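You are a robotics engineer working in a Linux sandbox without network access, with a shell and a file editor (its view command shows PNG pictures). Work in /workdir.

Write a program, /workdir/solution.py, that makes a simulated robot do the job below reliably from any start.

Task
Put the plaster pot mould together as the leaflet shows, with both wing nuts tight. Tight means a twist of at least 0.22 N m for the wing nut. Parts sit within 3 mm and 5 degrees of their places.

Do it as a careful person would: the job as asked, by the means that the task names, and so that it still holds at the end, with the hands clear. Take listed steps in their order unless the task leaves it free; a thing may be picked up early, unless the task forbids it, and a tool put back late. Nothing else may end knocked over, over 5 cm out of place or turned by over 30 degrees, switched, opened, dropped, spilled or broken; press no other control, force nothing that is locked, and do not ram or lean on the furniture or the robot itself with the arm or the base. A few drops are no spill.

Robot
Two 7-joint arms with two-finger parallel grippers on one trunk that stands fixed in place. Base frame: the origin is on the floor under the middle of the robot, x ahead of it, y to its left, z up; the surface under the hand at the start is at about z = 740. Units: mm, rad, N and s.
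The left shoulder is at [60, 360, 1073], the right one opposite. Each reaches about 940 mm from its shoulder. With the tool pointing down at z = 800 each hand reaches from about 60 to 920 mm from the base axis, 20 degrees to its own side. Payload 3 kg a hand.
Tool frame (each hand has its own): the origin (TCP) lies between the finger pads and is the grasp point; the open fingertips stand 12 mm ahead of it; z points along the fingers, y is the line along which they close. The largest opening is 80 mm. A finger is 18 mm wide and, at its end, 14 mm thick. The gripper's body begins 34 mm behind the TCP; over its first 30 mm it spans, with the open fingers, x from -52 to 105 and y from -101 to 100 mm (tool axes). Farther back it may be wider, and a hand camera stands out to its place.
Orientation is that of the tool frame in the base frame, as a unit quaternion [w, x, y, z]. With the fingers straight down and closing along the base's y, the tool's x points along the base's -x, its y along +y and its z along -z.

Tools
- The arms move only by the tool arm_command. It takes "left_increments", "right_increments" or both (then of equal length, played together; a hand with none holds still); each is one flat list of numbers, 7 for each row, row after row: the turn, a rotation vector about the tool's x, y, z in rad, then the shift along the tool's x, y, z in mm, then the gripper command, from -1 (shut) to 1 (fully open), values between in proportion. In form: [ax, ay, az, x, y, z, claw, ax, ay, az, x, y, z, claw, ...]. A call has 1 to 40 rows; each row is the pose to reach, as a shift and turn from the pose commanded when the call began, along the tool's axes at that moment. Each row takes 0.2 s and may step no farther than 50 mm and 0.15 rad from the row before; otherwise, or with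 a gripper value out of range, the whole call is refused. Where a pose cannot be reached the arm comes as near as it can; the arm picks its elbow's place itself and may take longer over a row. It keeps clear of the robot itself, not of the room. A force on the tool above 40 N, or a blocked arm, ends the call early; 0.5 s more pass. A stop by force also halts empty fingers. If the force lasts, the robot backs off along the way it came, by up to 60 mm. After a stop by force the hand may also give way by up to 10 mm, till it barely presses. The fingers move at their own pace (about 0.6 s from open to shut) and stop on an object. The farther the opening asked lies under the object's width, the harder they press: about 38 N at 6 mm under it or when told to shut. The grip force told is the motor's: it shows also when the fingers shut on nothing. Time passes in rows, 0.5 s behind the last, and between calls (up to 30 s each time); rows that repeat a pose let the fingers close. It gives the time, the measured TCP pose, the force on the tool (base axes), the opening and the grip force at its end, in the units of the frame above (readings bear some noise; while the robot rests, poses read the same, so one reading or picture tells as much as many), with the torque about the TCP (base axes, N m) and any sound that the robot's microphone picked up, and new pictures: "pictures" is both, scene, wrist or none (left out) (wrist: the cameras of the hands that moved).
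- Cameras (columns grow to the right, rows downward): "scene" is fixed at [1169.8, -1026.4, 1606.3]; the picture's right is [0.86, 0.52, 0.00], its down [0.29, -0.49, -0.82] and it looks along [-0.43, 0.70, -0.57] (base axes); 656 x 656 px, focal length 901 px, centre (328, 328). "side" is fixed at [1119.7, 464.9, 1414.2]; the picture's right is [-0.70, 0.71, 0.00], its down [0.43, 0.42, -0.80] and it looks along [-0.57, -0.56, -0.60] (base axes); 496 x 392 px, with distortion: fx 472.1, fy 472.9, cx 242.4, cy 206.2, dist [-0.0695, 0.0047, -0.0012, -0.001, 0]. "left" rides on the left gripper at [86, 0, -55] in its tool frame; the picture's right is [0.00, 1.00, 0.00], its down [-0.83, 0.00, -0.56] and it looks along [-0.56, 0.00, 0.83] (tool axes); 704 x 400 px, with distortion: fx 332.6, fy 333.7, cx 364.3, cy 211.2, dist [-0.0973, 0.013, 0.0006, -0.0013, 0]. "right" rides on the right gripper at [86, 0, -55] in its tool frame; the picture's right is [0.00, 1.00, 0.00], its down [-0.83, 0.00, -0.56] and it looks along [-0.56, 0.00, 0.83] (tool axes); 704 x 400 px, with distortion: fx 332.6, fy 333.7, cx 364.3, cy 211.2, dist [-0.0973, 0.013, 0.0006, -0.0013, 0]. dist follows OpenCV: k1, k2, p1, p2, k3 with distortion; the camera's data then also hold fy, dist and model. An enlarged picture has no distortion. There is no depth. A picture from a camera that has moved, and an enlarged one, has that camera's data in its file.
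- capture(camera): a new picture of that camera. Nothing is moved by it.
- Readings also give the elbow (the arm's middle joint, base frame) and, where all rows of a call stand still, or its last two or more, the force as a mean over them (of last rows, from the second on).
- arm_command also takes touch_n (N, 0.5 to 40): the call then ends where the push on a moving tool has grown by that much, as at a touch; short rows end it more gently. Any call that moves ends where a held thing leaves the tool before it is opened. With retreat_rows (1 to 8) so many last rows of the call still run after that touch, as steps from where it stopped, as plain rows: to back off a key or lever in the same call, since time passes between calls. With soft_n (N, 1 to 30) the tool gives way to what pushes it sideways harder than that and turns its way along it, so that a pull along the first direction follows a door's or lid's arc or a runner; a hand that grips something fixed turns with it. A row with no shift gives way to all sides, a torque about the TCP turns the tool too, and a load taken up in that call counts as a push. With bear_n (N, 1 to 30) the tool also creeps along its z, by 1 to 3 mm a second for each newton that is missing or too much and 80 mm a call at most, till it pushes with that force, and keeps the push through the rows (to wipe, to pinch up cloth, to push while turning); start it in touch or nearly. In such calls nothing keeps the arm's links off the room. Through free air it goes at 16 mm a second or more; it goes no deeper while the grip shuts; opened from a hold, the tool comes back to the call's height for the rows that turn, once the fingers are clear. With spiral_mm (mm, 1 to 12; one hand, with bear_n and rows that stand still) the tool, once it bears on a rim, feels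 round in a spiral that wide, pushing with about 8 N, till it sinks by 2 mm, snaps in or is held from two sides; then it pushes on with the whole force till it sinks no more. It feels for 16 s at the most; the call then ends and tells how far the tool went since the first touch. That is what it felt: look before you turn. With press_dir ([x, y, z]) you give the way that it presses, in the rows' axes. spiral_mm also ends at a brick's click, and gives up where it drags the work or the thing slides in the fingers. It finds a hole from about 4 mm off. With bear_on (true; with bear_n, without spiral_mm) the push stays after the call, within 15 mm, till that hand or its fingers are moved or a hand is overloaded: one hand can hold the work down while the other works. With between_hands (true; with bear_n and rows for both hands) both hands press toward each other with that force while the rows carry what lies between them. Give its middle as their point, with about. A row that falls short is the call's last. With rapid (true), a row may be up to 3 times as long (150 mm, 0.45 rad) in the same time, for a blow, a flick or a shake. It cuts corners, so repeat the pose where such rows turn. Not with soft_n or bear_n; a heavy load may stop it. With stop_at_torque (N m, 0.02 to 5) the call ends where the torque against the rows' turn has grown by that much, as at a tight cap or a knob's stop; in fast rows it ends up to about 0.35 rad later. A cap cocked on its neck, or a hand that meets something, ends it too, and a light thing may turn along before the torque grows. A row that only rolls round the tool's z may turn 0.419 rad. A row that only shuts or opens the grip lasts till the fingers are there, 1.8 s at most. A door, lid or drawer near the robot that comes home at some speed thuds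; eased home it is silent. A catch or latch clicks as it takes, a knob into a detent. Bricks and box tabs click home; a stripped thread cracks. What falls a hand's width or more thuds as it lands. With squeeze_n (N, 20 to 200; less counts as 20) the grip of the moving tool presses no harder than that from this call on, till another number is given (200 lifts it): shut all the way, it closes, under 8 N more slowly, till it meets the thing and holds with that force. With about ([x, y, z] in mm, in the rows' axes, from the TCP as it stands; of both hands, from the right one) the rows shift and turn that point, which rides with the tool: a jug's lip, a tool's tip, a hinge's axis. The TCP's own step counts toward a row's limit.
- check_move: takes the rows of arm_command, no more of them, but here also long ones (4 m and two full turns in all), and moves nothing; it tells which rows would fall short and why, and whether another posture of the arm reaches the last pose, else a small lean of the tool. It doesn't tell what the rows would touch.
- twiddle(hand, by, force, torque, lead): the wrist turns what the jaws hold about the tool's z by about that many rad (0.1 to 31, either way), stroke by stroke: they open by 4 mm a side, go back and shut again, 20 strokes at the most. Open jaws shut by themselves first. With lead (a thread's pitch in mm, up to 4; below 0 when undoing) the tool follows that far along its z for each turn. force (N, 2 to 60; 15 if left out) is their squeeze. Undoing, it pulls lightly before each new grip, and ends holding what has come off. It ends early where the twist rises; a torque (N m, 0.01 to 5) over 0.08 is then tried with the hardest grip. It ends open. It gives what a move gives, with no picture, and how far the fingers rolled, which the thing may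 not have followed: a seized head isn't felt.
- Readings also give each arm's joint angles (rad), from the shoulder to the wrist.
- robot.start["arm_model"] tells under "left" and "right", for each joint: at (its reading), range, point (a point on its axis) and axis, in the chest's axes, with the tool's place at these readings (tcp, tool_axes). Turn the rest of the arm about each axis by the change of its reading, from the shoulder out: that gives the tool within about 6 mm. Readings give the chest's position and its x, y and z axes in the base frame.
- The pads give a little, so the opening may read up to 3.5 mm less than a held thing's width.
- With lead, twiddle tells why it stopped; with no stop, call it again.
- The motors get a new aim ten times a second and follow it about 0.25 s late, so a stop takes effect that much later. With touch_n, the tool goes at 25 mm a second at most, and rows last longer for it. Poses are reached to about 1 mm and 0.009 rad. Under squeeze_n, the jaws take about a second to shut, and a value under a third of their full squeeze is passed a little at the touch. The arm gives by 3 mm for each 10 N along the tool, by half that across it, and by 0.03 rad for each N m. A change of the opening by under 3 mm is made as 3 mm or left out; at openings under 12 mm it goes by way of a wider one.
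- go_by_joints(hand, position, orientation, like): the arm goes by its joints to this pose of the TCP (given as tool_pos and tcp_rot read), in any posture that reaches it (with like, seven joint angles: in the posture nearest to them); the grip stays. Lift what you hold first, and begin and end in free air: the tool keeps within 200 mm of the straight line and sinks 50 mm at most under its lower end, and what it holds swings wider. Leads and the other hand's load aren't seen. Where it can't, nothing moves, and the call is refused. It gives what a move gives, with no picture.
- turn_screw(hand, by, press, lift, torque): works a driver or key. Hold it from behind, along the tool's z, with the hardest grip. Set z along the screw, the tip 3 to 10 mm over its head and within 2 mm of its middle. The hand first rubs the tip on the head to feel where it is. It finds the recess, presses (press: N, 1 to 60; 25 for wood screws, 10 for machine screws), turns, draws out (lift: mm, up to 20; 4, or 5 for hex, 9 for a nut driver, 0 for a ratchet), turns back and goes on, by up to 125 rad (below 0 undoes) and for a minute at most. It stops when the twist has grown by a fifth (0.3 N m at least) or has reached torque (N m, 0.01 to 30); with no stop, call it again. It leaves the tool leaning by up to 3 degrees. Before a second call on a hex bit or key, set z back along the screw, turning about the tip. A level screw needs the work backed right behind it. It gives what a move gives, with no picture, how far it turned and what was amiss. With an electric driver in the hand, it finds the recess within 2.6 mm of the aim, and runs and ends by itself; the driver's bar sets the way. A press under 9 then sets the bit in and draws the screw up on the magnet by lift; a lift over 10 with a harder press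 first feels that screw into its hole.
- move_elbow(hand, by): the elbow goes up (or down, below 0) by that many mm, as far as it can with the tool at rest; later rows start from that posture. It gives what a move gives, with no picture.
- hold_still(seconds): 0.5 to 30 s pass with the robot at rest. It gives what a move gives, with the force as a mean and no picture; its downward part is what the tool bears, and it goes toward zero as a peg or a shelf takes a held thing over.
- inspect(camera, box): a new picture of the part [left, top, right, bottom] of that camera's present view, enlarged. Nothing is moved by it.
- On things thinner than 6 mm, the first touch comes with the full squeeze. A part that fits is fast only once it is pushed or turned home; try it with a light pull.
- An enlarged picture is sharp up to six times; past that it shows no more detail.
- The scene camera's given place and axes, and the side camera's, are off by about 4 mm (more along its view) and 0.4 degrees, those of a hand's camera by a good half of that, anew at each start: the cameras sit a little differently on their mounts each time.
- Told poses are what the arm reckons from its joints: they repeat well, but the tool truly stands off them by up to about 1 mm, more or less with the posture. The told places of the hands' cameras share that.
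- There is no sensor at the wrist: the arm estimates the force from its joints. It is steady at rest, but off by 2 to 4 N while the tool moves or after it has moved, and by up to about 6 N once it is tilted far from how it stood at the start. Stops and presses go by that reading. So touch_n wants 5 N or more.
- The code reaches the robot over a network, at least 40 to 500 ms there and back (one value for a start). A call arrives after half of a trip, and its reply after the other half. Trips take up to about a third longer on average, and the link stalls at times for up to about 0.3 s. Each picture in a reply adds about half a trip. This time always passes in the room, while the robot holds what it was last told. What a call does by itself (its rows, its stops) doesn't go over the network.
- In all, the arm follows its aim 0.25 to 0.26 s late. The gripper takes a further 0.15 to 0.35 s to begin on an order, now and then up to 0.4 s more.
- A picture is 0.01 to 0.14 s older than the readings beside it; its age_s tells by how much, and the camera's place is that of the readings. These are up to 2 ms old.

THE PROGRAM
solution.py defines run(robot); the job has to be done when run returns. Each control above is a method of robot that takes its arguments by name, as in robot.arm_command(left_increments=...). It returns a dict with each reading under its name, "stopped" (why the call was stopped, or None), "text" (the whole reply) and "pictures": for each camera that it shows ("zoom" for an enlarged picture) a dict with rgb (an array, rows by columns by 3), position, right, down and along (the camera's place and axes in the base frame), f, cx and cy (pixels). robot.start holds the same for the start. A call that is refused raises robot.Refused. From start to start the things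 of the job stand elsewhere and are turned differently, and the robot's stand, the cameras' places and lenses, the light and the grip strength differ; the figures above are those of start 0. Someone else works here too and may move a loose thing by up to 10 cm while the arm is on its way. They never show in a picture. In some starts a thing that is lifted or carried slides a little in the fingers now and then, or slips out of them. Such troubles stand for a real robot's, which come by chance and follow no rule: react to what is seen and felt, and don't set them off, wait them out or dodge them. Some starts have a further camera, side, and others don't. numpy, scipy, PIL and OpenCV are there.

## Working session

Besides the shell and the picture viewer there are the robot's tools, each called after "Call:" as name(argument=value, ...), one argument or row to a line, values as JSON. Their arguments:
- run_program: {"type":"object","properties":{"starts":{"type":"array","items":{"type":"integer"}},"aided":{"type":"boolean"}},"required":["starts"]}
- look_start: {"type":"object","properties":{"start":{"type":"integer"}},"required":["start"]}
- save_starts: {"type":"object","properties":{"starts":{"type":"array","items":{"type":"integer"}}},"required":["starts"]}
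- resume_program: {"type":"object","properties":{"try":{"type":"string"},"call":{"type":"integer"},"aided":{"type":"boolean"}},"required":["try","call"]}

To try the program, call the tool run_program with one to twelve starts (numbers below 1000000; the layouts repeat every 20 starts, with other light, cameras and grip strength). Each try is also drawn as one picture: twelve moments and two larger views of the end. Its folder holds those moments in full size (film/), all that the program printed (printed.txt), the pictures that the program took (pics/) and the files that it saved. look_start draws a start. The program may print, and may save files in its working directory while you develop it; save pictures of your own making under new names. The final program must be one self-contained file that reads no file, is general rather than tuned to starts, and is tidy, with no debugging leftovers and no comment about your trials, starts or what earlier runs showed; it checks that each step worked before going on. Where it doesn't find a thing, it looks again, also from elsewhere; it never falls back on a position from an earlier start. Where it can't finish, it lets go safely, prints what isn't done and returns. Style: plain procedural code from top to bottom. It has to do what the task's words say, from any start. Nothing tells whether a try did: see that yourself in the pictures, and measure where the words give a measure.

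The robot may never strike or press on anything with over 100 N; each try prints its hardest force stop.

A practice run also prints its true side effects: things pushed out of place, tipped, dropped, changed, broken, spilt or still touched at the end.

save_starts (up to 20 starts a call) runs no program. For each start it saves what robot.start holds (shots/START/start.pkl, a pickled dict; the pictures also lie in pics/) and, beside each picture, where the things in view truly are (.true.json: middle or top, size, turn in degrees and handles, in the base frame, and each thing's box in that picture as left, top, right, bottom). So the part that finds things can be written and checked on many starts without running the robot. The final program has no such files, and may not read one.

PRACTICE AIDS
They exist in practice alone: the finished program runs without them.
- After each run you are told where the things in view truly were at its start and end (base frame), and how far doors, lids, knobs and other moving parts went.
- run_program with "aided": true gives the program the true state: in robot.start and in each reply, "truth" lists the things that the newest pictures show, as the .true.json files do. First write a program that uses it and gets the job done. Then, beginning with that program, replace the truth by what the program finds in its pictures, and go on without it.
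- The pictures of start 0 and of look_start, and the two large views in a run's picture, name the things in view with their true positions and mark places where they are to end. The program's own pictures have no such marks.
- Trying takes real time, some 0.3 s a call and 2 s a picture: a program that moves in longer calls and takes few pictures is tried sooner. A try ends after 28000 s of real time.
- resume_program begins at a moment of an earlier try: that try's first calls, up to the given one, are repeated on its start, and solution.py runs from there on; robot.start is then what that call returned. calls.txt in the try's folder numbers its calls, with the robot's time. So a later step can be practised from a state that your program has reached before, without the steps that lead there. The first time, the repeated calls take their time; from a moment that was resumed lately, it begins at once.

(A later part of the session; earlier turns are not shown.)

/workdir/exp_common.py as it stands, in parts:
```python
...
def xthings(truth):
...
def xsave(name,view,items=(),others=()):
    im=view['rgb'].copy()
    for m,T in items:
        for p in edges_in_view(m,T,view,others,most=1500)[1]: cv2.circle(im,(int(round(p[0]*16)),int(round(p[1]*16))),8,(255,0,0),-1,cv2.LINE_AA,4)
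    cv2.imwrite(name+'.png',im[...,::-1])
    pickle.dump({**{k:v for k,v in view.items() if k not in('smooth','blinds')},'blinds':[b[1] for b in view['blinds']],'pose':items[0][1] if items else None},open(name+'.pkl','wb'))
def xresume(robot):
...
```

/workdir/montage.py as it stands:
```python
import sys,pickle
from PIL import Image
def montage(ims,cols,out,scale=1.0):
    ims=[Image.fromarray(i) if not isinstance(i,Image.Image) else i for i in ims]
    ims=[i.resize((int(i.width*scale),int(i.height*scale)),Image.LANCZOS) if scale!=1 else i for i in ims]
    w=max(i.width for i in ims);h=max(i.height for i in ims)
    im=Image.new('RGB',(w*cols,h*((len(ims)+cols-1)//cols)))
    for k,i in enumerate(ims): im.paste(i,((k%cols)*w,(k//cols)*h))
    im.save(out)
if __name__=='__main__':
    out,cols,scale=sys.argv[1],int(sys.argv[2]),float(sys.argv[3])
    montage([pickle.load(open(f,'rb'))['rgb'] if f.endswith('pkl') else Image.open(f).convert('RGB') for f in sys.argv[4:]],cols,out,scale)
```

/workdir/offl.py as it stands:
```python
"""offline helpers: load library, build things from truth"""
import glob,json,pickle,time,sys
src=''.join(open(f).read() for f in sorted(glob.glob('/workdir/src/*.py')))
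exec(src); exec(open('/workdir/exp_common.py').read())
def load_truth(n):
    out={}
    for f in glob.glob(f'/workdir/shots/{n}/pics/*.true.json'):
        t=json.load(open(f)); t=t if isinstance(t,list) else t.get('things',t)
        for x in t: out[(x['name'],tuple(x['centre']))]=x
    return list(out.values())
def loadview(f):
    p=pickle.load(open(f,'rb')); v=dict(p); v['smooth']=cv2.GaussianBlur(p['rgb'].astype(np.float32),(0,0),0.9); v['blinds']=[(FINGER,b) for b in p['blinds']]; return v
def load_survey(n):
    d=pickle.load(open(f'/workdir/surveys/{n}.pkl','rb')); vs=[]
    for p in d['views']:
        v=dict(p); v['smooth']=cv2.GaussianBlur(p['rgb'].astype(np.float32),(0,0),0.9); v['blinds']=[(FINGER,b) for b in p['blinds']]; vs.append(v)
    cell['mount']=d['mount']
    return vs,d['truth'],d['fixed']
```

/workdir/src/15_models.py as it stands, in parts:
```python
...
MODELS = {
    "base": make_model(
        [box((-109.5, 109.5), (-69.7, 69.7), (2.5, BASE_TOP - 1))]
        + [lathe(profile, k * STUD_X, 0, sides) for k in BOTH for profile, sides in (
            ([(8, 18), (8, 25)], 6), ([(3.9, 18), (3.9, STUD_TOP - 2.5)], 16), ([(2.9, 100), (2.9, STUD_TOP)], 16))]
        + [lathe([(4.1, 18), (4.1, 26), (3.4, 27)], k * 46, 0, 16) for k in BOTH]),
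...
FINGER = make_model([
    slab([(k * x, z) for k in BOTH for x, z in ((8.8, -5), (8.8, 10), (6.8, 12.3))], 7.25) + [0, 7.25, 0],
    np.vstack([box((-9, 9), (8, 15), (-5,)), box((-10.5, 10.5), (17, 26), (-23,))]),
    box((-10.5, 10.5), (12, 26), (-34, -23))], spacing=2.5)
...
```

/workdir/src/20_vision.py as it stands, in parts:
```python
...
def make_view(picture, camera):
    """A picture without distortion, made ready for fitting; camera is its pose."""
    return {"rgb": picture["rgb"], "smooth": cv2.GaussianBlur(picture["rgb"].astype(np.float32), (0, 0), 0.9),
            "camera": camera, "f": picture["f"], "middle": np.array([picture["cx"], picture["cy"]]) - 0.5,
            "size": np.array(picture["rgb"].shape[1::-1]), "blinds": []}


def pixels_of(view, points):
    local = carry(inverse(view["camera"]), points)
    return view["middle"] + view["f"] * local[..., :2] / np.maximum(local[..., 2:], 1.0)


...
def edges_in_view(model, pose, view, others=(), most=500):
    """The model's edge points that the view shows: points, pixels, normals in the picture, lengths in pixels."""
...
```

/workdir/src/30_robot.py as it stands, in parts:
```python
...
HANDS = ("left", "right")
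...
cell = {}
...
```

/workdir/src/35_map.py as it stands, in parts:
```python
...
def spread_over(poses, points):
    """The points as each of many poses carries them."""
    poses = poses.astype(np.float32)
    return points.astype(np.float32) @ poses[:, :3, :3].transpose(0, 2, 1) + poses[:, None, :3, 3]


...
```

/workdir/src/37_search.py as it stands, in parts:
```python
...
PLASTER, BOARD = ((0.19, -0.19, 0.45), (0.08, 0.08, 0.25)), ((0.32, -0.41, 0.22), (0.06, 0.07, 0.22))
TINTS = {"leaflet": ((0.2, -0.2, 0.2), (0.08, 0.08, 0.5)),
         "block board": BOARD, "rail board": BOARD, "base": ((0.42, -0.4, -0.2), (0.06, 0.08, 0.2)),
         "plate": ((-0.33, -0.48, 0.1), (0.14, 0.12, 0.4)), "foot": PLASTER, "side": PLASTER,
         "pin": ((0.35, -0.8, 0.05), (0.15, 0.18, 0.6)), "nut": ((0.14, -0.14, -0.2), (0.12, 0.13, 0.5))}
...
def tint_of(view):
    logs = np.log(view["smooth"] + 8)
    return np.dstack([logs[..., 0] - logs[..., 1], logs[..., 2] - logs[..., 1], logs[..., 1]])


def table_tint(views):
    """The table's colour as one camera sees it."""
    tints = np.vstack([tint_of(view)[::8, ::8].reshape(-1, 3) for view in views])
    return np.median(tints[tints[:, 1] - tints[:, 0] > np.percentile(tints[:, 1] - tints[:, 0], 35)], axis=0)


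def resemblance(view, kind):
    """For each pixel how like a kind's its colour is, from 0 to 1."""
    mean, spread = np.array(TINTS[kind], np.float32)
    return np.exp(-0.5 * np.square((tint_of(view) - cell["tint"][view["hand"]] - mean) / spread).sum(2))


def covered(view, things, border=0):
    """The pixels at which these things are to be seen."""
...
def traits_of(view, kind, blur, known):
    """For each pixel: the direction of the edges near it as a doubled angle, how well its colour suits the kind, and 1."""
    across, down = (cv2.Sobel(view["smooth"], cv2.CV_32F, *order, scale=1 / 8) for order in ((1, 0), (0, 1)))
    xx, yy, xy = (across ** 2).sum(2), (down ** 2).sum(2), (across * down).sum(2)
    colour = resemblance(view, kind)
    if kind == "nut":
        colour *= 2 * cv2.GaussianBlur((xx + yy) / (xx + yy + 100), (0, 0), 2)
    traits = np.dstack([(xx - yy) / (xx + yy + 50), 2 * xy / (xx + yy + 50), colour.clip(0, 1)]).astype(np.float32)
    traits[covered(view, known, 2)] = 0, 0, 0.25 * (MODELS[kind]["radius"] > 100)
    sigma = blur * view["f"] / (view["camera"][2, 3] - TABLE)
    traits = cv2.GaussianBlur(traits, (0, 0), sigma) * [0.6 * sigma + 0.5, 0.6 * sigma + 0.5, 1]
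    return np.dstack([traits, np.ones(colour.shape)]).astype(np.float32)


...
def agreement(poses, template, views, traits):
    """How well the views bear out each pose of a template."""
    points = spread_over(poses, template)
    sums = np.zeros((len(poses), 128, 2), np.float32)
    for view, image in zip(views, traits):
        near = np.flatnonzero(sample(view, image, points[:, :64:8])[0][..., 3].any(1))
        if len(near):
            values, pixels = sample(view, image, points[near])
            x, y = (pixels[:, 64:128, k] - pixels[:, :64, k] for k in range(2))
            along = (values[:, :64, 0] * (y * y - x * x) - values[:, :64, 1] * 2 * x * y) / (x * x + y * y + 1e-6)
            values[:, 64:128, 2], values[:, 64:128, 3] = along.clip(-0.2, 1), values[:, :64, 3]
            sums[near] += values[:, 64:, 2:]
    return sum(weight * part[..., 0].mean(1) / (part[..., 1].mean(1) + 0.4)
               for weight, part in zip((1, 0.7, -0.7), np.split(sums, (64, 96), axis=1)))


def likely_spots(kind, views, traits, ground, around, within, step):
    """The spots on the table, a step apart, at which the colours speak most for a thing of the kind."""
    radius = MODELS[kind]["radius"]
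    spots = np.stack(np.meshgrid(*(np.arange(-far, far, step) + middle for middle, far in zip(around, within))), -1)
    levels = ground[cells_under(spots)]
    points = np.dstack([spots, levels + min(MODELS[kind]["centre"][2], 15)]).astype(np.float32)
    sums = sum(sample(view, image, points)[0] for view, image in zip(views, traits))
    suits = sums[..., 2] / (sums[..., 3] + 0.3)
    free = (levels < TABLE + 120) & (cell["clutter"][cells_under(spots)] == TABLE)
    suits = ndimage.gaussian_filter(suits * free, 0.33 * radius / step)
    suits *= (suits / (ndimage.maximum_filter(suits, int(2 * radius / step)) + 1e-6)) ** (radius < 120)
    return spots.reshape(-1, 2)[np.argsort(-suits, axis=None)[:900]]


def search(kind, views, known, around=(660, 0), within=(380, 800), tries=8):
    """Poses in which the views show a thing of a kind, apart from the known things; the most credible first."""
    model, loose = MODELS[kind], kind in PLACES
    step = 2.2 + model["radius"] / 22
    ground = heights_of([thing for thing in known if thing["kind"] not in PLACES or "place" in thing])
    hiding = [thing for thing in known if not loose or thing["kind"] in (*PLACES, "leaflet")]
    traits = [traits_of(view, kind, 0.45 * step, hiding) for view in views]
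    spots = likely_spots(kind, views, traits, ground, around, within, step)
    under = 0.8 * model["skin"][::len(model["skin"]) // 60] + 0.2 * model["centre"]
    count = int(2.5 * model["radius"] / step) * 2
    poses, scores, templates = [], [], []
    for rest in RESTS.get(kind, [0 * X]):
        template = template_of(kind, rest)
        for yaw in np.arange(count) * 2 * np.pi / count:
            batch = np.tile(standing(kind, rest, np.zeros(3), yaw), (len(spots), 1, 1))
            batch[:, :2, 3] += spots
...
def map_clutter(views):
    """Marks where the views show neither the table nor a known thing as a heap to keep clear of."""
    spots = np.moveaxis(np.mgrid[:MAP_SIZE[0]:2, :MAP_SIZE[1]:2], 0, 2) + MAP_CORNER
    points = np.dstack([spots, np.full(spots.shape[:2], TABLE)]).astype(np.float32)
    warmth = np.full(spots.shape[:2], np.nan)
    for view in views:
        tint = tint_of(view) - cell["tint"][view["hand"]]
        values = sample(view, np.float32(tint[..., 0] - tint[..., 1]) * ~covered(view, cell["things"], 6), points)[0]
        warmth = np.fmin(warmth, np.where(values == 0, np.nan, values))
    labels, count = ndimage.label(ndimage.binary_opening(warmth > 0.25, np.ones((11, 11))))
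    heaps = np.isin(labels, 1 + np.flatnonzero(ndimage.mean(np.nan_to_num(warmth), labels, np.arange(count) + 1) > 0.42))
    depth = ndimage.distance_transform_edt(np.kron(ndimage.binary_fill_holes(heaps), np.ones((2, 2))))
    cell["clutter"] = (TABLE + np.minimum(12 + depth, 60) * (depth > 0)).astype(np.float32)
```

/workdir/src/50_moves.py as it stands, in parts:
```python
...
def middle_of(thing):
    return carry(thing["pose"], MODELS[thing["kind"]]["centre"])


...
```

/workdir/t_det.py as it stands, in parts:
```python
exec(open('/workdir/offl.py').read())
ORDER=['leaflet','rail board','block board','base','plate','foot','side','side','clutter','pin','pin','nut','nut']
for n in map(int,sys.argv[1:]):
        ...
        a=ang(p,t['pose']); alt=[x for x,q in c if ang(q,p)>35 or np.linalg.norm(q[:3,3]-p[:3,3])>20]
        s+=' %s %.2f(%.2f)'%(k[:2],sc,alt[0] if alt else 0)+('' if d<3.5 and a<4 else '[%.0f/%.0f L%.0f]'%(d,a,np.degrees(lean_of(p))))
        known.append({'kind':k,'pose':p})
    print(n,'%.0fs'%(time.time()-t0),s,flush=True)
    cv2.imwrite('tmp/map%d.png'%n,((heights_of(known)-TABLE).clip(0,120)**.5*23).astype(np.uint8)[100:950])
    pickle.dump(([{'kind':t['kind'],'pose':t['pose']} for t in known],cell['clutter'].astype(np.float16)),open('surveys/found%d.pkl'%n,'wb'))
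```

```bash
cd /workdir && python3 - <<'E'
s=open('src/37_search.py').read()
s=s.replace('''TINTS = {"leaflet"''','''TINTS = {"table": ((0, 0, 0), (0.09, 0.09, 0.6)), "leaflet"''')
s=s.replace('''    traits = np.dstack([(xx - yy) / (xx + yy + 50), 2 * xy / (xx + yy + 50), colour.clip(0, 1)]).astype(np.float32)
    traits[covered(view, known, 2)] = 0, 0, 0.25 * (MODELS[kind]["radius"] > 100)
''','''    if kind == "leaflet":
        colour -= 2 * resemblance(view, "table")
    traits = np.dstack([(xx - yy) / (xx + yy + 50), 2 * xy / (xx + yy + 50), colour.clip(-2, 1)]).astype(np.float32)
    traits[covered(view, known, 2)] = 0, 0, -2 * (kind == "leaflet")
''')
s=s.replace('''    return sum(weight * part[..., 0].mean(1) / (part[..., 1].mean(1) + 0.4)
               for weight, part in zip((1, 0.7, -0.7), np.split(sums, (64, 96), axis=1)))''','''    return sum(weight * part[..., 0].mean(1) / (part[..., 1].mean(1) + 0.4)
               for weight, part in zip((1, 0.7, -0.7 * flat), np.split(sums, (64, 96), axis=1)))''')
s=s.replace('''    points = spread_over(poses, template)
''','''    points = spread_over(poses, template)
    flat = np.ptp(points[0, :, 2]) < 29
''')
open('src/37_search.py','w').write(s)
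s=open('t_det.py').read()
s=s.replace("ORDER=['leaflet','rail board','block board','base','plate','foot',","ORDER=['rail board','block board','base','plate','leaflet','leaflet','foot',")
s=s.replace("        known.append({'kind':k,'pose':p})","        if k!='leaflet' or sc>.9: known.append({'kind':k,'pose':p})")
open('t_det.py','w').write(s)
E
export OMP_NUM_THREADS=1 OPENBLAS_NUM_THREADS=1; python3 t_det.py $(seq 0 9) > tmp/a.txt 2>&1 & python3 t_det.py $(seq 10 19) >tmp/b.txt 2>&1; wait; cat tmp/a.txt tmp/b.txt
```

```text
0 37s  ra 1.50(1.03) bl 1.74(1.11) ba 1.58(0.83) pl 1.72(0.57) le 1.36(1.34) le 1.17(0.48)[838/90 L0] fo 1.78(1.08) si 1.83(1.72) si 1.61(1.02)[4/5 L5] pi 1.19(1.15)[2/8 L2] pi 1.15(0.99)[2/176 L91] nu 1.44(1.12) nu 1.07(0.95)[3/10 L3]
1 39s  ra 1.60(1.32) bl 1.77(1.53) ba 1.89(0.96) pl 1.96(0.76) le 1.65(0.82) le 1.26(0.74)[658/89 L0] fo 1.84(1.16) si 1.86(1.84) si 1.84(1.10) pi 1.40(1.38) pi 1.38(0.97) nu 1.43(1.42) nu 1.42(1.25)
2 38s  ra 1.51(1.34) bl 1.88(1.25) ba 1.83(0.93) pl 1.79(0.59) le 1.50(0.99) le 0.99(0.95)[806/111 L0] fo 1.83(1.23) si 1.77(1.70) si 1.70(0.95)[2/12 L12] pi 1.10(1.09)[3/179 L179] pi 1.01(0.99)[4/13 L93] nu 1.39(1.35)[1/166 L97] nu 1.35(0.88)[1/7 L96]
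3 39s  ra 1.59(1.15) bl 1.74(1.12) ba 1.87(0.91) pl 1.99(0.74) le 1.80(1.48) le 1.28(1.26)[675/91 L0] fo 1.81(0.98) si 1.83(1.70)[2/10 L10] si 1.70(1.01) pi 1.36(1.07) pi 1.07(0.96)[2/5 L90] nu 1.44(1.08) nu 0.96(0.93)[7/97 L38]
4 42s  ra 1.53(1.36) bl 1.68(1.29) ba 1.82(0.92) pl 1.95(0.69) le 1.56(1.22)[5/2 L0] le 1.31(1.28)[771/92 L0] fo 1.95(1.20) si 1.91(1.82) si 1.82(1.10) pi 1.41(1.30) pi 1.30(0.93)[2/4 L0] nu 1.48(1.46) nu 1.46(1.09)
5 43s  ra 1.57(1.28) bl 1.58(1.38) ba 1.81(0.84) pl 1.96(0.69) le 1.67(1.32) le 1.30(1.22)[749/88 L0] fo 1.87(1.32) si 2.00(1.84) si 1.84(1.13) pi 1.35(1.27)[3/7 L0] pi 1.27(0.87)[2/6 L1] nu 1.46(1.38) nu 1.38(1.09)
6 44s  ra 1.49(1.40) bl 1.65(1.25) ba 1.86(1.01) pl 1.84(0.63) le 1.34(1.18)[10/3 L0] le 0.99(0.92)[949/112 L0] fo 1.83(1.18) si 1.85(1.70) si 1.70(1.01) pi 1.32(1.30) pi 1.30(1.02)[1/5 L0] nu 1.35(1.33)[2/10 L99] nu 1.33(1.01)
7 39s  ra 1.54(1.41) bl 1.77(1.68) ba 1.69(0.91) pl 1.83(0.58) le 1.38(1.29)[10/0 L0] le 1.16(1.15)[744/91 L0] fo 1.62(1.33) si 1.77(1.29) si 1.29(1.13)[668/82 L80] pi 1.13(0.98)[2/5 L1] pi 0.98(0.90)[2/6 L1] nu 1.29(1.13) nu 1.13(0.87)[2/140 L99]
8 37s  ra 1.56(1.21) bl 1.68(1.67) ba 1.73(0.86) pl 1.85(0.76) le 1.65(1.15) le 1.26(1.15)[799/92 L0] fo 1.71(1.34) si 1.86(1.66) si 1.66(1.25) pi 1.31(1.22)[1/7 L0] pi 1.22(0.94) nu 1.41(1.39) nu 1.39(1.11)
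9 44s  ra 1.56(1.02) bl 1.69(1.59) ba 1.70(0.87) pl 1.81(0.69) le 1.51(1.43)[12/1 L0] le 1.30(1.29)[729/87 L0] fo 1.87(1.10) si 1.84(1.75) si 1.75(1.09) pi 1.42(1.25)[2/6 L1] pi 1.25(1.00) nu 1.47(1.34) nu 1.34(1.15)
10 36s  ra 1.55(1.35) bl 1.80(1.18) ba 1.74(0.89) pl 1.84(0.66) le 1.25(1.13)[12/1 L0] le 1.30(1.22)[723/93 L0] fo 1.86(1.16)[2/12 L12] si 1.81(1.73) si 1.73(0.96) pi 1.27(1.22)[2/7 L1] pi 1.22(0.86)[1/5 L1] nu 1.45(1.40) nu 1.40(1.18)
11 39s  ra 1.63(1.29) bl 1.76(1.66) ba 1.84(0.84) pl 1.91(0.72) le 1.59(1.54)[10/0 L0] le 1.27(1.25)[726/87 L0] fo 1.92(1.19) si 1.93(1.77) si 1.77(1.13) pi 1.39(1.30)[2/7 L1] pi 1.30(0.89) nu 1.49(1.20) nu 1.20(1.06)[2/5 L3]
12 41s  ra 1.50(1.09) bl 1.72(1.02) ba 1.84(0.92) pl 1.99(0.76) le 1.70(1.53) le 1.24(1.22)[627/90 L0] fo 1.88(1.13) si 1.88(1.85) si 1.85(1.10) pi 1.24(1.22)[1/6 L0] pi 1.22(0.84) nu 1.42(1.30) nu 1.30(0.86)[0/6 L95]
13 43s  ra 1.56(1.21) bl 1.55(1.24) ba 1.74(1.01) pl 1.93(0.68) le 1.53(1.23) le 1.16(1.08)[834/87 L0] fo 1.91(1.29) si 1.86(1.86)[2/7 L7] si 1.86(0.88) pi 1.34(1.17) pi 1.17(0.94)[1/6 L1] nu 1.43(1.09) nu 1.00(0.89)[1/55 L41]
14 43s  ra 1.64(1.29) bl 1.72(1.67) ba 1.78(0.93) pl 1.94(0.74) le 1.74(1.37) le 1.32(1.27)[746/92 L0] fo 1.97(1.15) si 1.84(1.79) si 1.79(1.11) pi 1.33(1.32) pi 1.32(0.97)[1/8 L2] nu 1.47(1.42)[1/164 L99] nu 1.42(1.25)
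15 43s  ra 1.59(1.29) bl 1.68(1.60) ba 1.73(0.96) pl 1.91(0.74) le 1.62(1.49)[2/180 L0] le 1.22(1.14)[761/90 L0] fo 1.88(1.29) si 1.80(1.71) si 1.71(1.06) pi 1.33(1.27) pi 1.27(0.99)[2/7 L1] nu 1.32(1.21) nu 1.21(1.14)[2/39 L39]
16 41s  ra 1.56(1.56)[1/180 L0] bl 1.77(1.72) ba 1.88(0.99) pl 1.66(0.57)[6/4 L3] le 1.48(1.30)[12/1 L0] le 1.33(1.28)[725/86 L0] fo 1.77(1.23) si 1.87(1.28) si 1.24(1.13)[13/3 L3] pi 1.32(1.15)[1/7 L1] pi 1.15(0.91) nu 1.44(1.43) nu 1.43(1.11)
17 46s  ra 1.55(1.19) bl 1.66(1.14) ba 1.77(0.93) pl 1.80(0.60) le 1.83(1.65)[4/0 L0] le 1.14(0.98) fo 1.95(1.28) si 1.88(1.55) si 1.55(1.11) pi 1.25(1.21)[2/8 L1] pi 1.21(1.17)[2/6 L1] nu 1.23(1.22)[1/7 L5] nu 1.22(0.96)
18 45s  ra 1.70(1.21) bl 1.75(1.73) ba 1.81(0.87) pl 1.94(0.83) le 1.75(0.97) le 1.27(1.14)[777/90 L0] fo 1.66(1.32) si 1.79(1.71) si 1.71(1.10) pi 1.22(1.15)[1/4 L0] pi 1.15(0.91) nu 1.52(1.35) nu 1.35(1.13)
19 41s  ra 1.54(1.34) bl 1.71(1.44)[4/0 L0] ba 1.88(0.94) pl 1.83(0.61) le 1.47(1.10) le 1.31(1.29)[783/91 L0] fo 1.91(1.07)[3/11 L11] si 1.85(1.75) si 1.75(1.14) pi 1.32(1.30)[2/5 L1] pi 1.30(0.90) nu 1.38(1.32) nu 1.32(1.04)
```

```bash
cd /workdir
python3 montage.py tmp/m.png 4 0.22 $(for n in $(seq 0 19); do echo tmp/map$n.png; done); cat src/37_search.py | sed -n 1,70p
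```

```text
# ---------------------------------------------------------------- searching the pictures

# Each kind's colour against the table's, as logarithms of red/green, blue/green and green, and how much it varies.
PLASTER, BOARD = ((0.19, -0.19, 0.45), (0.08, 0.08, 0.25)), ((0.32, -0.41, 0.22), (0.06, 0.07, 0.22))
TINTS = {"table": ((0, 0, 0), (0.09, 0.09, 0.6)), "leaflet": ((0.2, -0.2, 0.2), (0.08, 0.08, 0.5)),
         "block board": BOARD, "rail board": BOARD, "base": ((0.42, -0.4, -0.2), (0.06, 0.08, 0.2)),
         "plate": ((-0.33, -0.48, 0.1), (0.14, 0.12, 0.4)), "foot": PLASTER, "side": PLASTER,
         "pin": ((0.35, -0.8, 0.05), (0.15, 0.18, 0.6)), "nut": ((0.14, -0.14, -0.2), (0.12, 0.13, 0.5))}

# The turns from upright in which each kind can come to rest.
QUARTER = np.pi / 2
RESTS = {"foot": [0 * X, X * QUARTER], "pin": [0 * X, Y * QUARTER, Y * np.pi],
         "side": [0 * X, X * QUARTER, -X * QUARTER, Y * QUARTER, -Y * QUARTER],
         "nut": [0 * X, X * 1.69, Y * 2.11, Y * 0.7, X * np.pi]}


def tint_of(view):
    logs = np.log(view["smooth"] + 8)
    return np.dstack([logs[..., 0] - logs[..., 1], logs[..., 2] - logs[..., 1], logs[..., 1]])


def table_tint(views):
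    """The table's colour as one camera sees it."""
    tints = np.vstack([tint_of(view)[::8, ::8].reshape(-1, 3) for view in views])
    return np.median(tints[tints[:, 1] - tints[:, 0] > np.percentile(tints[:, 1] - tints[:, 0], 35)], axis=0)


def resemblance(view, kind):
    """For each pixel how like a kind's its colour is, from 0 to 1."""
    mean, spread = np.array(TINTS[kind], np.float32)
    return np.exp(-0.5 * np.square((tint_of(view) - cell["tint"][view["hand"]] - mean) / spread).sum(2))


def covered(view, things, border=0):
    """The pixels at which these things are to be seen."""
    mask = np.zeros(view["size"][::-1], np.uint8)
    for thing in things:
        for solid in MODELS[thing["kind"]]["pieces"]:
            corners = pixels_of(view, carry(thing["pose"], solid)).clip(-3e4, 3e4).astype(np.int32)
            cv2.fillConvexPoly(mask, cv2.convexHull(corners), 1)
    return cv2.dilate(mask, np.ones((2 * border + 1,) * 2, np.uint8)) > 0


def traits_of(view, kind, blur, known):
    """For each pixel: the direction of the edges near it as a doubled angle, how well its colour suits the kind, and 1."""
    across, down = (cv2.Sobel(view["smooth"], cv2.CV_32F, *order, scale=1 / 8) for order in ((1, 0), (0, 1)))
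    xx, yy, xy = (across ** 2).sum(2), (down ** 2).sum(2), (across * down).sum(2)
    colour = resemblance(view, kind)
    if kind == "nut":
        colour *= 2 * cv2.GaussianBlur((xx + yy) / (xx + yy + 100), (0, 0), 2)
    if kind == "leaflet":
        colour -= 2 * resemblance(view, "table")
    traits = np.dstack([(xx - yy) / (xx + yy + 50), 2 * xy / (xx + yy + 50), colour.clip(-2, 1)]).astype(np.float32)
    traits[covered(view, known, 2)] = 0, 0, -2 * (kind == "leaflet")
    sigma = blur * view["f"] / (view["camera"][2, 3] - TABLE)
    traits = cv2.GaussianBlur(traits, (0, 0), sigma) * [0.6 * sigma + 0.5, 0.6 * sigma + 0.5, 1]
    return np.dstack([traits, np.ones(colour.shape)]).astype(np.float32)


def sample(view, image, points):
    """The image's values where rows of points show, zero where they don't, and their pixels."""
    lens = np.column_stack([np.eye(3, 2) * view["f"], [*view["middle"], 1]])
    pixels = cv2.perspectiveTransform(np.ascontiguousarray(points, np.float32), lens @ inverse(view["camera"])[:3])
    return cv2.remap(image, pixels, None, cv2.INTER_NEAREST), pixels


def template_of(kind, rest):
    """Points on a resting thing: on the edges it shows from above, just ahead along them, in its colour, not in its colour."""
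```

View /workdir/tmp/m.png

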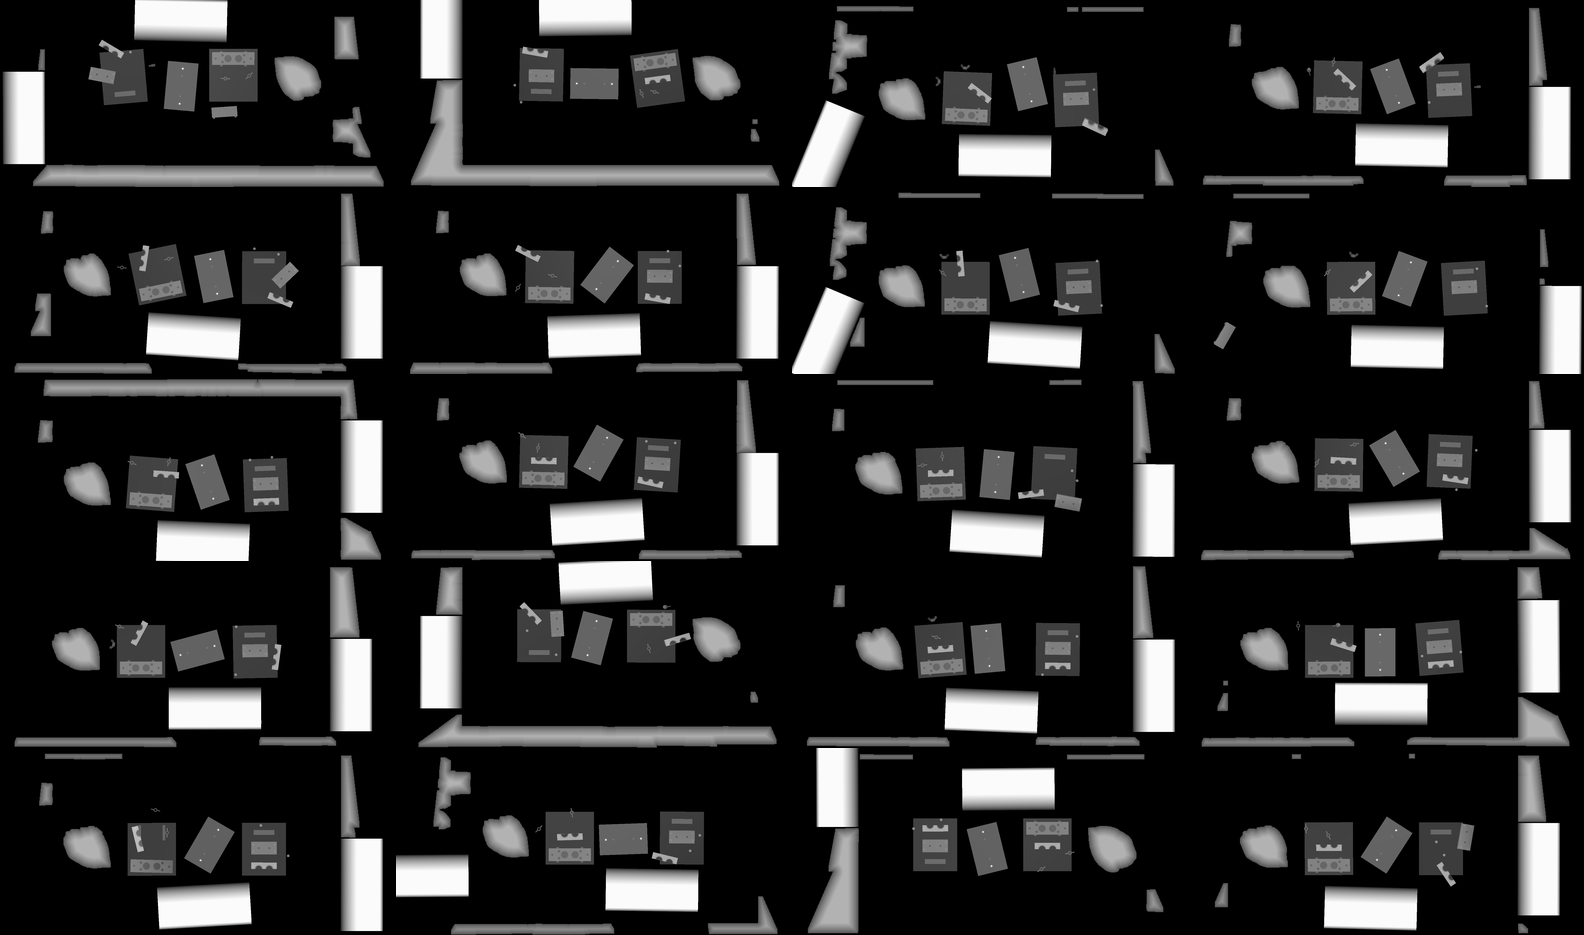

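```bash
cd /workdir && cat > t_d2.py <<'E'
exec(open('/workdir/offl.py').read())
from montage import montage
ims=[]
for n,idx in ((7,(2,3)),(16,(8,9)),(15,(3,9))):
    vs,truth,_=load_survey(n); xthings(truth); T=cell['things']; F,cl=pickle.load(open('surveys/found%d.pkl'%n,'rb'))
    cell['tint']={h:table_tint([v for v in vs if v['hand']==h]) for h in HANDS}
    L=[t for t in T if t['kind']=='leaflet']; f=[t for t in F if t['kind']=='leaflet'][0]; print(n,[middle_of(f)-middle_of(t) for t in L])
    for i in idx:
        v=vs[i]; im=v['rgb'].copy()
        for things,col in ((T,(0,255,0)),(F,(255,0,0))):
            for t in things:
                if t['kind'] in('leaflet','side','plate'):
                    for p in edges_in_view(MODELS[t['kind']],t['pose'],v,most=1500)[1]: cv2.circle(im,(int(p[0]),int(p[1])),1,col,-1)
        ims.append(im)
        if n==7: ims.append(np.dstack([(resemblance(v,'side')*255).astype(np.uint8)]*3))
montage(ims,2,'tmp/m.png',0.9)
E
python3 t_d2.py
```

```text
7 [array([10.47, -0.05,  0.32])]
16 [array([10.97,  4.39, -1.04])]
15 [array([-0.83, -2.12, -0.2 ])]
```

View /workdir/tmp/m.png

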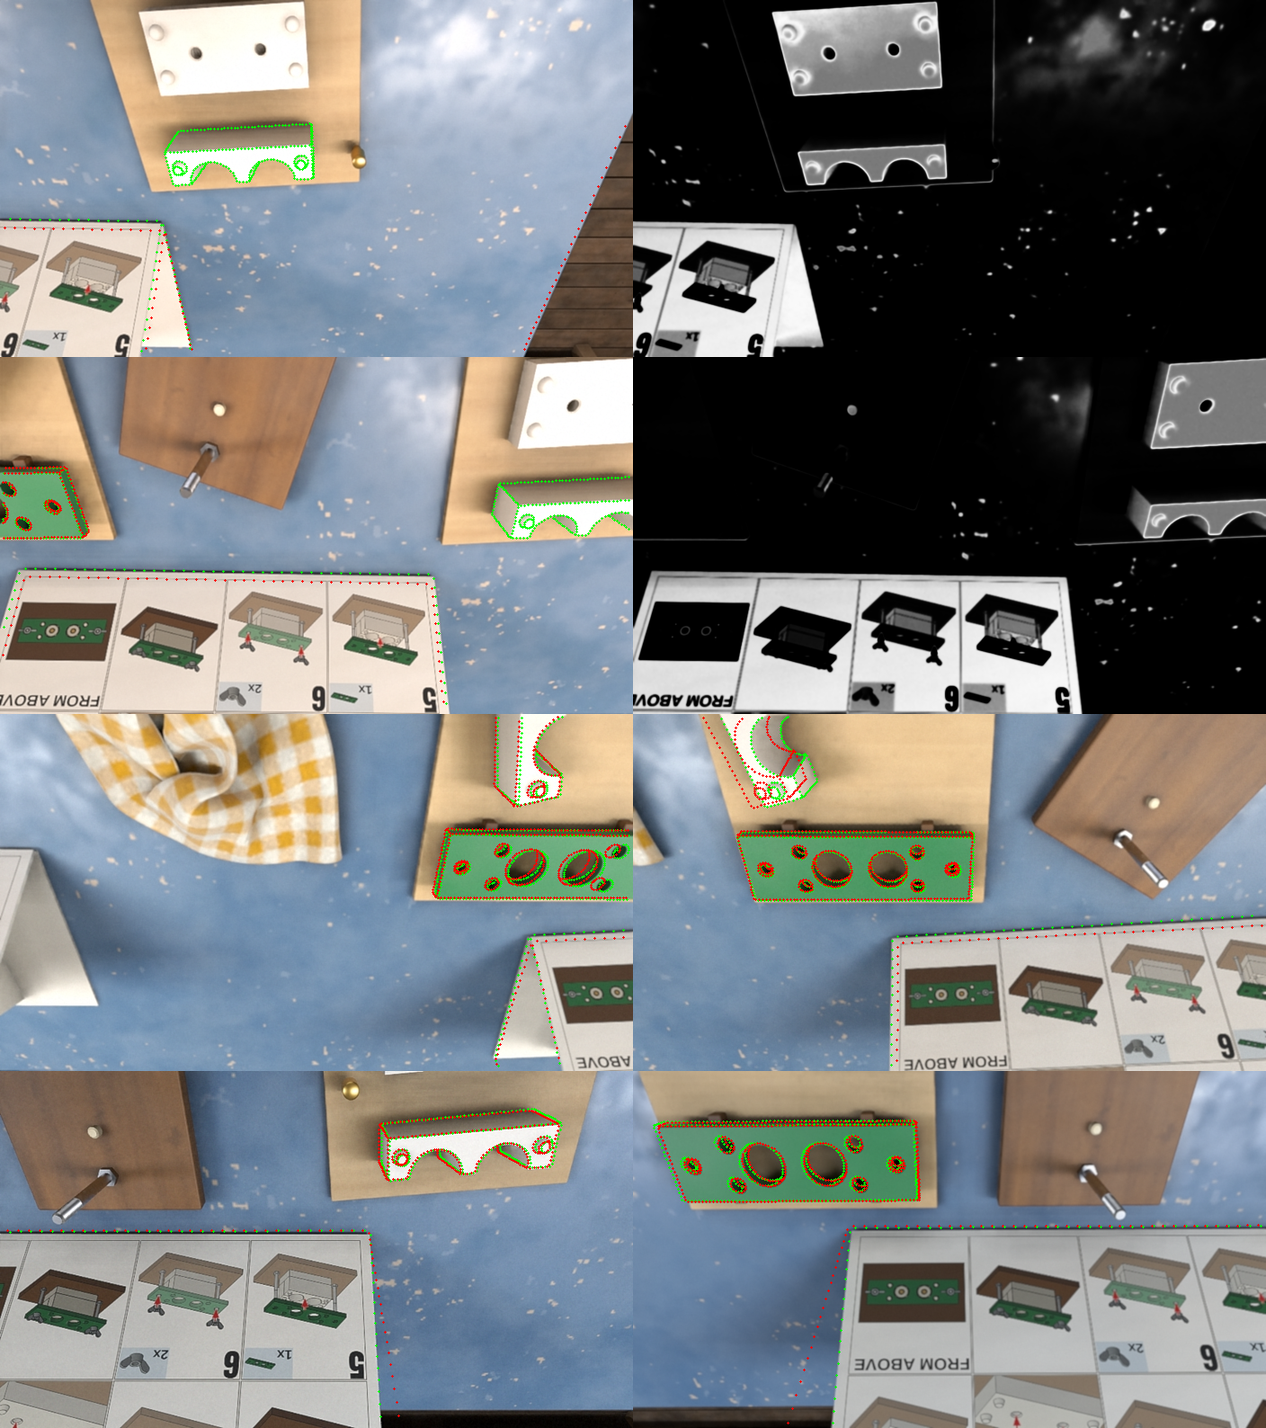

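```bash
cd /workdir && python3 - <<'E'
s=open('src/37_search.py').read()
a=s.index('def tint_of'); b=s.index('def covered')
s=s[:a]+'''def table_tint(views):
    """The table's colour as one camera sees it."""
    tints = np.vstack([view["tint"][::8, ::8].reshape(-1, 3) for view in views])
    blueness = tints[:, 1] - tints[:, 0]
    return np.median(tints[blueness > np.percentile(blueness, 35)], axis=0)


def resemblance(view, kind):
    """For each pixel how like a kind's its colour is, from 0 to 1."""
    mean, spread = np.array(TINTS[kind], np.float32)
    alike = np.exp(-0.5 * np.square((view["tint"] - cell["tint"][view["hand"]] - mean) / spread).sum(2))
    return np.maximum(alike, (view["smooth"].min(2) > 235) & (TINTS[kind] is PLASTER))


'''+s[b:]
s=s.replace('''    if kind == "leaflet":
        colour -= 2 * resemblance(view, "table")
''','''    for other, weight in CONTRARY.get(kind, {}).items():
        colour -= weight * resemblance(view, other)
''')
s=s.replace('''
# The turns from upright in which each kind can come to rest.''','''CONTRARY = {"leaflet": {"table": 2, "floor": 2}, "block board": {"base": 1}, "rail board": {"base": 1, "plate": 1}}

# The turns from upright in which each kind can come to rest.''')
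s=s.replace('''"leaflet": ((0.2, -0.2, 0.2), (0.08, 0.08, 0.5)),''','''"floor": ((0.3, -0.3, -1.1), (0.2, 0.2, 0.4)),
         "leaflet": ((0.2, -0.2, 0.2), (0.08, 0.08, 0.5)),''')
s=s.replace('''        tint = tint_of(view) - cell["tint"][view["hand"]]''','''        tint = view["tint"] - cell["tint"][view["hand"]]''')
s=s.replace('''    traits = [traits_of(view, kind, 0.45 * step, hiding) for view in views]
''','''    if kind == "leaflet":
        views = [dict(view, smooth=np.dstack([60 * resemblance(view, "table")] * 3)) for view in views]
    traits = [traits_of(view, kind, 0.45 * step, hiding) for view in views]
''')
s=s.replace('''    suits = ndimage.gaussian_filter(suits * free, 0.33 * radius / step)
''','''    edged = np.hypot(sums[..., 0], sums[..., 1]) / (sums[..., 3] + 0.3)
    suits, edged = (ndimage.gaussian_filter(image * free, 0.33 * radius / step) for image in (suits, edged))
    suits = suits.clip(0) * (0.1 + edged)
''')
open('src/37_search.py','w').write(s)
s=open('src/20_vision.py').read()
a=s.index('    return {"rgb"'); b=s.index('def pixels_of')
s=s[:a]+'''    smooth = cv2.GaussianBlur(picture["rgb"].astype(np.float32), (0, 0), 0.9)
    red, green, blue = cv2.split(np.log(smooth + 8))
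    return {"rgb": picture["rgb"], "smooth": smooth, "tint": np.dstack([red - green, blue - green, green]),
            "camera": camera, "f": picture["f"], "middle": np.array([picture["cx"], picture["cy"]]) - 0.5,
            "size": np.array(smooth.shape[1::-1]), "blinds": []}


'''+s[b:]
open('src/20_vision.py','w').write(s)
s=open('offl.py').read()
a=s.index('def loadview')
s=s[:a]+'''def revive(p):
    v={**p,**{k:x for k,x in make_view({'rgb':p['rgb'],'f':0,'cx':0,'cy':0},None).items() if k in('smooth','tint')}}; v['blinds']=[(FINGER,b) for b in p['blinds']]; return v
def loadview(f): return revive(pickle.load(open(f,'rb')))
def load_survey(n):
    d=pickle.load(open(f'/workdir/surveys/{n}.pkl','rb')); cell['mount']=d['mount']
    return [revive(p) for p in d['views']],d['truth'],d['fixed']
'''
open('offl.py','w').write(s)
s=open('exp_common.py').read().replace("if k not in('smooth','blinds')","if k not in('smooth','blinds','tint')")
open('exp_common.py','w').write(s)
s=open('t_det.py').read()
s=s.replace("ORDER=['rail board','block board',","ORDER=['block board','rail board',").replace("d<3.5 and a<4","d<3.5 and a<14").replace("sc>.9","sc>1.05")
open('t_det.py','w').write(s)
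E
export OMP_NUM_THREADS=1 OPENBLAS_NUM_THREADS=1; python3 t_det.py $(seq 0 9) > tmp/a.txt 2>&1 & python3 t_det.py $(seq 10 19) >tmp/b.txt 2>&1; wait; cat tmp/a.txt tmp/b.txt
```

```text
0 48s  bl 1.86(1.32) ra 1.55(1.05) ba 1.58(0.83) pl 1.72(0.57) le 1.07(0.62) le 1.10(1.06)[735/90 L0] fo 1.89(1.18) si 1.83(1.74) si 1.74(1.02)[4/5 L5] pi 1.19(1.15) pi 1.15(0.99)[2/176 L91] nu 1.44(1.12) nu 1.07(0.95)
1 49s  bl 1.84(1.49) ra 1.65(1.04) ba 1.89(0.96) pl 1.96(0.76) le 1.37(0.99) le 0.99(0.85)[685/91 L0] fo 1.84(1.16) si 1.86(1.84) si 1.84(1.10) pi 1.40(1.38) pi 1.38(0.97) nu 1.43(1.42) nu 1.42(1.25)
2 51s  bl 1.92(1.38) ra 1.57(1.21) ba 1.83(0.93) pl 1.79(0.59) le 1.12(1.09) le 1.09(0.87)[850/1 L0] fo 1.87(1.23) si 1.78(1.73) si 1.73(0.96) pi 1.10(1.09)[3/179 L179] pi 1.01(0.99)[4/13 L93] nu 1.39(1.35)[1/166 L97] nu 1.35(0.88)
3 45s  bl 1.78(1.37) ra 1.64(1.03) ba 1.87(0.91) pl 1.99(0.74) le 1.29(1.21) le 0.64(0.55)[870/88 L0] fo 1.92(1.11) si 1.91(1.83) si 1.83(1.08) pi 1.36(1.07) pi 1.07(0.96) nu 1.44(1.08) nu 0.96(0.93)[7/97 L38]
4 45s  bl 1.71(1.40) ra 1.56(0.99) ba 1.82(0.92) pl 1.95(0.69) le 1.31(1.19) le 0.71(0.67)[788/87 L0] fo 1.99(1.23) si 1.98(1.88) si 1.88(1.14) pi 1.41(1.30) pi 1.30(0.93) nu 1.48(1.46) nu 1.46(1.09)
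5 49s  bl 1.63(1.46) ra 1.63(0.97) ba 1.81(0.84) pl 1.96(0.69) le 1.25(1.04) le 0.72(0.70)[811/91 L0] fo 1.87(1.33) si 2.01(1.84) si 1.84(1.13) pi 1.35(1.27) pi 1.27(0.87) nu 1.46(1.38) nu 1.38(1.09)
6 50s  bl 1.67(1.28) ra 1.54(1.09) ba 1.86(1.01) pl 1.84(0.63) le 1.22(1.15) le 1.06(0.82)[991/1 L0] fo 1.90(1.18) si 1.85(1.78) si 1.78(1.07) pi 1.32(1.30) pi 1.30(1.02) nu 1.35(1.33) nu 1.33(1.05)
7 46s  bl 1.78(1.64) ra 1.60(1.29) ba 1.69(0.91) pl 1.83(0.58) le 1.32(1.28)[1/180 L0] le 1.25(0.81)[830/89 L0] fo 1.82(1.59) si 1.90(1.80) si 1.80(1.13) pi 1.13(0.98) pi 0.98(0.90) nu 1.29(1.13) nu 1.13(0.87)[2/140 L99]
8 45s  bl 1.73(1.63) ra 1.64(1.18) ba 1.73(0.86) pl 1.85(0.76) le 1.46(1.01) le 0.49(0.39)[727/152 L0] fo 1.74(1.34) si 1.88(1.74) si 1.74(1.22) pi 1.31(1.22) pi 1.22(0.94) nu 1.41(1.39) nu 1.39(1.11)
9 51s  bl 1.73(1.55) ra 1.60(0.94) ba 1.70(0.87) pl 1.81(0.69) le 1.31(1.17) le 0.71(0.54)[822/92 L0] fo 1.93(1.13) si 1.93(1.85) si 1.85(1.11) pi 1.42(1.25) pi 1.25(1.00) nu 1.47(1.34) nu 1.34(1.15)
10 48s  bl 1.80(1.34) ra 1.60(1.24) ba 1.74(0.89) pl 1.84(0.67) le 1.28(0.99) le 0.57(0.44)[800/93 L0] fo 1.88(1.20) si 1.86(1.75) si 1.75(0.96) pi 1.27(1.22) pi 1.22(0.86) nu 1.45(1.40) nu 1.40(1.18)
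11 47s  bl 1.82(1.60) ra 1.67(0.95) ba 1.84(0.84) pl 1.91(0.72) le 1.24(1.20) le 0.65(0.64)[847/93 L0] fo 1.95(1.20) si 1.96(1.78) si 1.78(1.12) pi 1.39(1.30) pi 1.30(0.89) nu 1.49(1.20) nu 1.20(1.06)
12 50s  bl 1.77(1.40) ra 1.53(1.04) ba 1.84(0.92) pl 1.99(0.76) le 1.21(0.97) le 0.72(0.28)[887/92 L0] fo 1.94(1.19) si 1.95(1.92) si 1.92(1.06) pi 1.24(1.22) pi 1.22(0.84) nu 1.42(1.30) nu 1.30(0.86)
13 50s  bl 1.62(1.42) ra 1.61(1.01) ba 1.74(1.01) pl 1.93(0.68) le 0.98(0.90)[770/93 L0] le 0.98(0.90)[770/93 L0] fo 1.93(1.31) si 1.90(1.26) si 1.26(1.14)[5/6 L1] pi 1.34(1.17) pi 1.17(0.94) nu 1.43(1.09) nu 1.00(0.89)[1/55 L41]
14 46s  bl 1.46(1.08)[524/175 L0] ra 1.05(1.04)[545/175 L0] ba 1.78(0.93) pl 1.93(0.73) le 1.30(0.99) le 0.71(0.70)[815/87 L0] fo 1.98(1.31) si 1.91(1.79) si 1.79(1.11) pi 1.35(1.33) pi 1.33(0.97) nu 1.47(1.42)[1/164 L99] nu 1.42(1.25)
15 50s  bl 1.39(1.00)[513/175 L0] ra 1.03(0.91)[492/4 L0] ba 1.73(0.98) pl 1.91(0.76) le 1.44(1.24) le 0.66(0.39)[788/92 L0] fo 1.88(1.23) si 1.72(1.36) si 1.36(1.29)[10/100 L100] pi 1.34(1.27) pi 1.27(1.00) nu 1.32(1.21) nu 1.21(1.19)[2/39 L39]
16 53s  bl 1.78(1.68) ra 1.61(1.46) ba 1.88(0.99) pl 1.91(0.68) le 1.28(1.24)[3/180 L0] le 0.83(0.47)[792/86 L0] fo 1.79(1.52) si 2.00(1.91) si 1.91(1.30) pi 1.32(1.15) pi 1.15(0.91) nu 1.44(1.42) nu 1.42(1.11)
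17 42s  bl 1.72(1.31) ra 1.61(0.92) ba 1.77(0.93) pl 1.80(0.69) le 1.31(1.21) le 0.95(0.58) fo 1.99(1.35) si 1.96(1.55) si 1.55(1.04) pi 1.25(1.21) pi 1.21(1.17) nu 1.23(1.22) nu 1.22(0.96)
18 54s  bl 1.82(1.66) ra 1.75(1.20) ba 1.81(0.87) pl 1.94(0.83) le 1.27(0.94) le 0.90(0.78)[787/90 L0] fo 1.73(1.43) si 1.92(1.84) si 1.84(1.18) pi 1.22(1.15) pi 1.15(0.91) nu 1.52(1.35) nu 1.35(1.13)
19 48s  bl 1.72(1.43)[4/0 L0] ra 1.58(1.05) ba 1.88(0.94) pl 1.83(0.61) le 1.24(1.05) le 0.61(0.38)[732/95 L0] fo 1.91(1.10) si 1.89(1.75) si 1.75(1.14) pi 1.32(1.30) pi 1.30(0.90) nu 1.38(1.32) nu 1.32(1.04)
```

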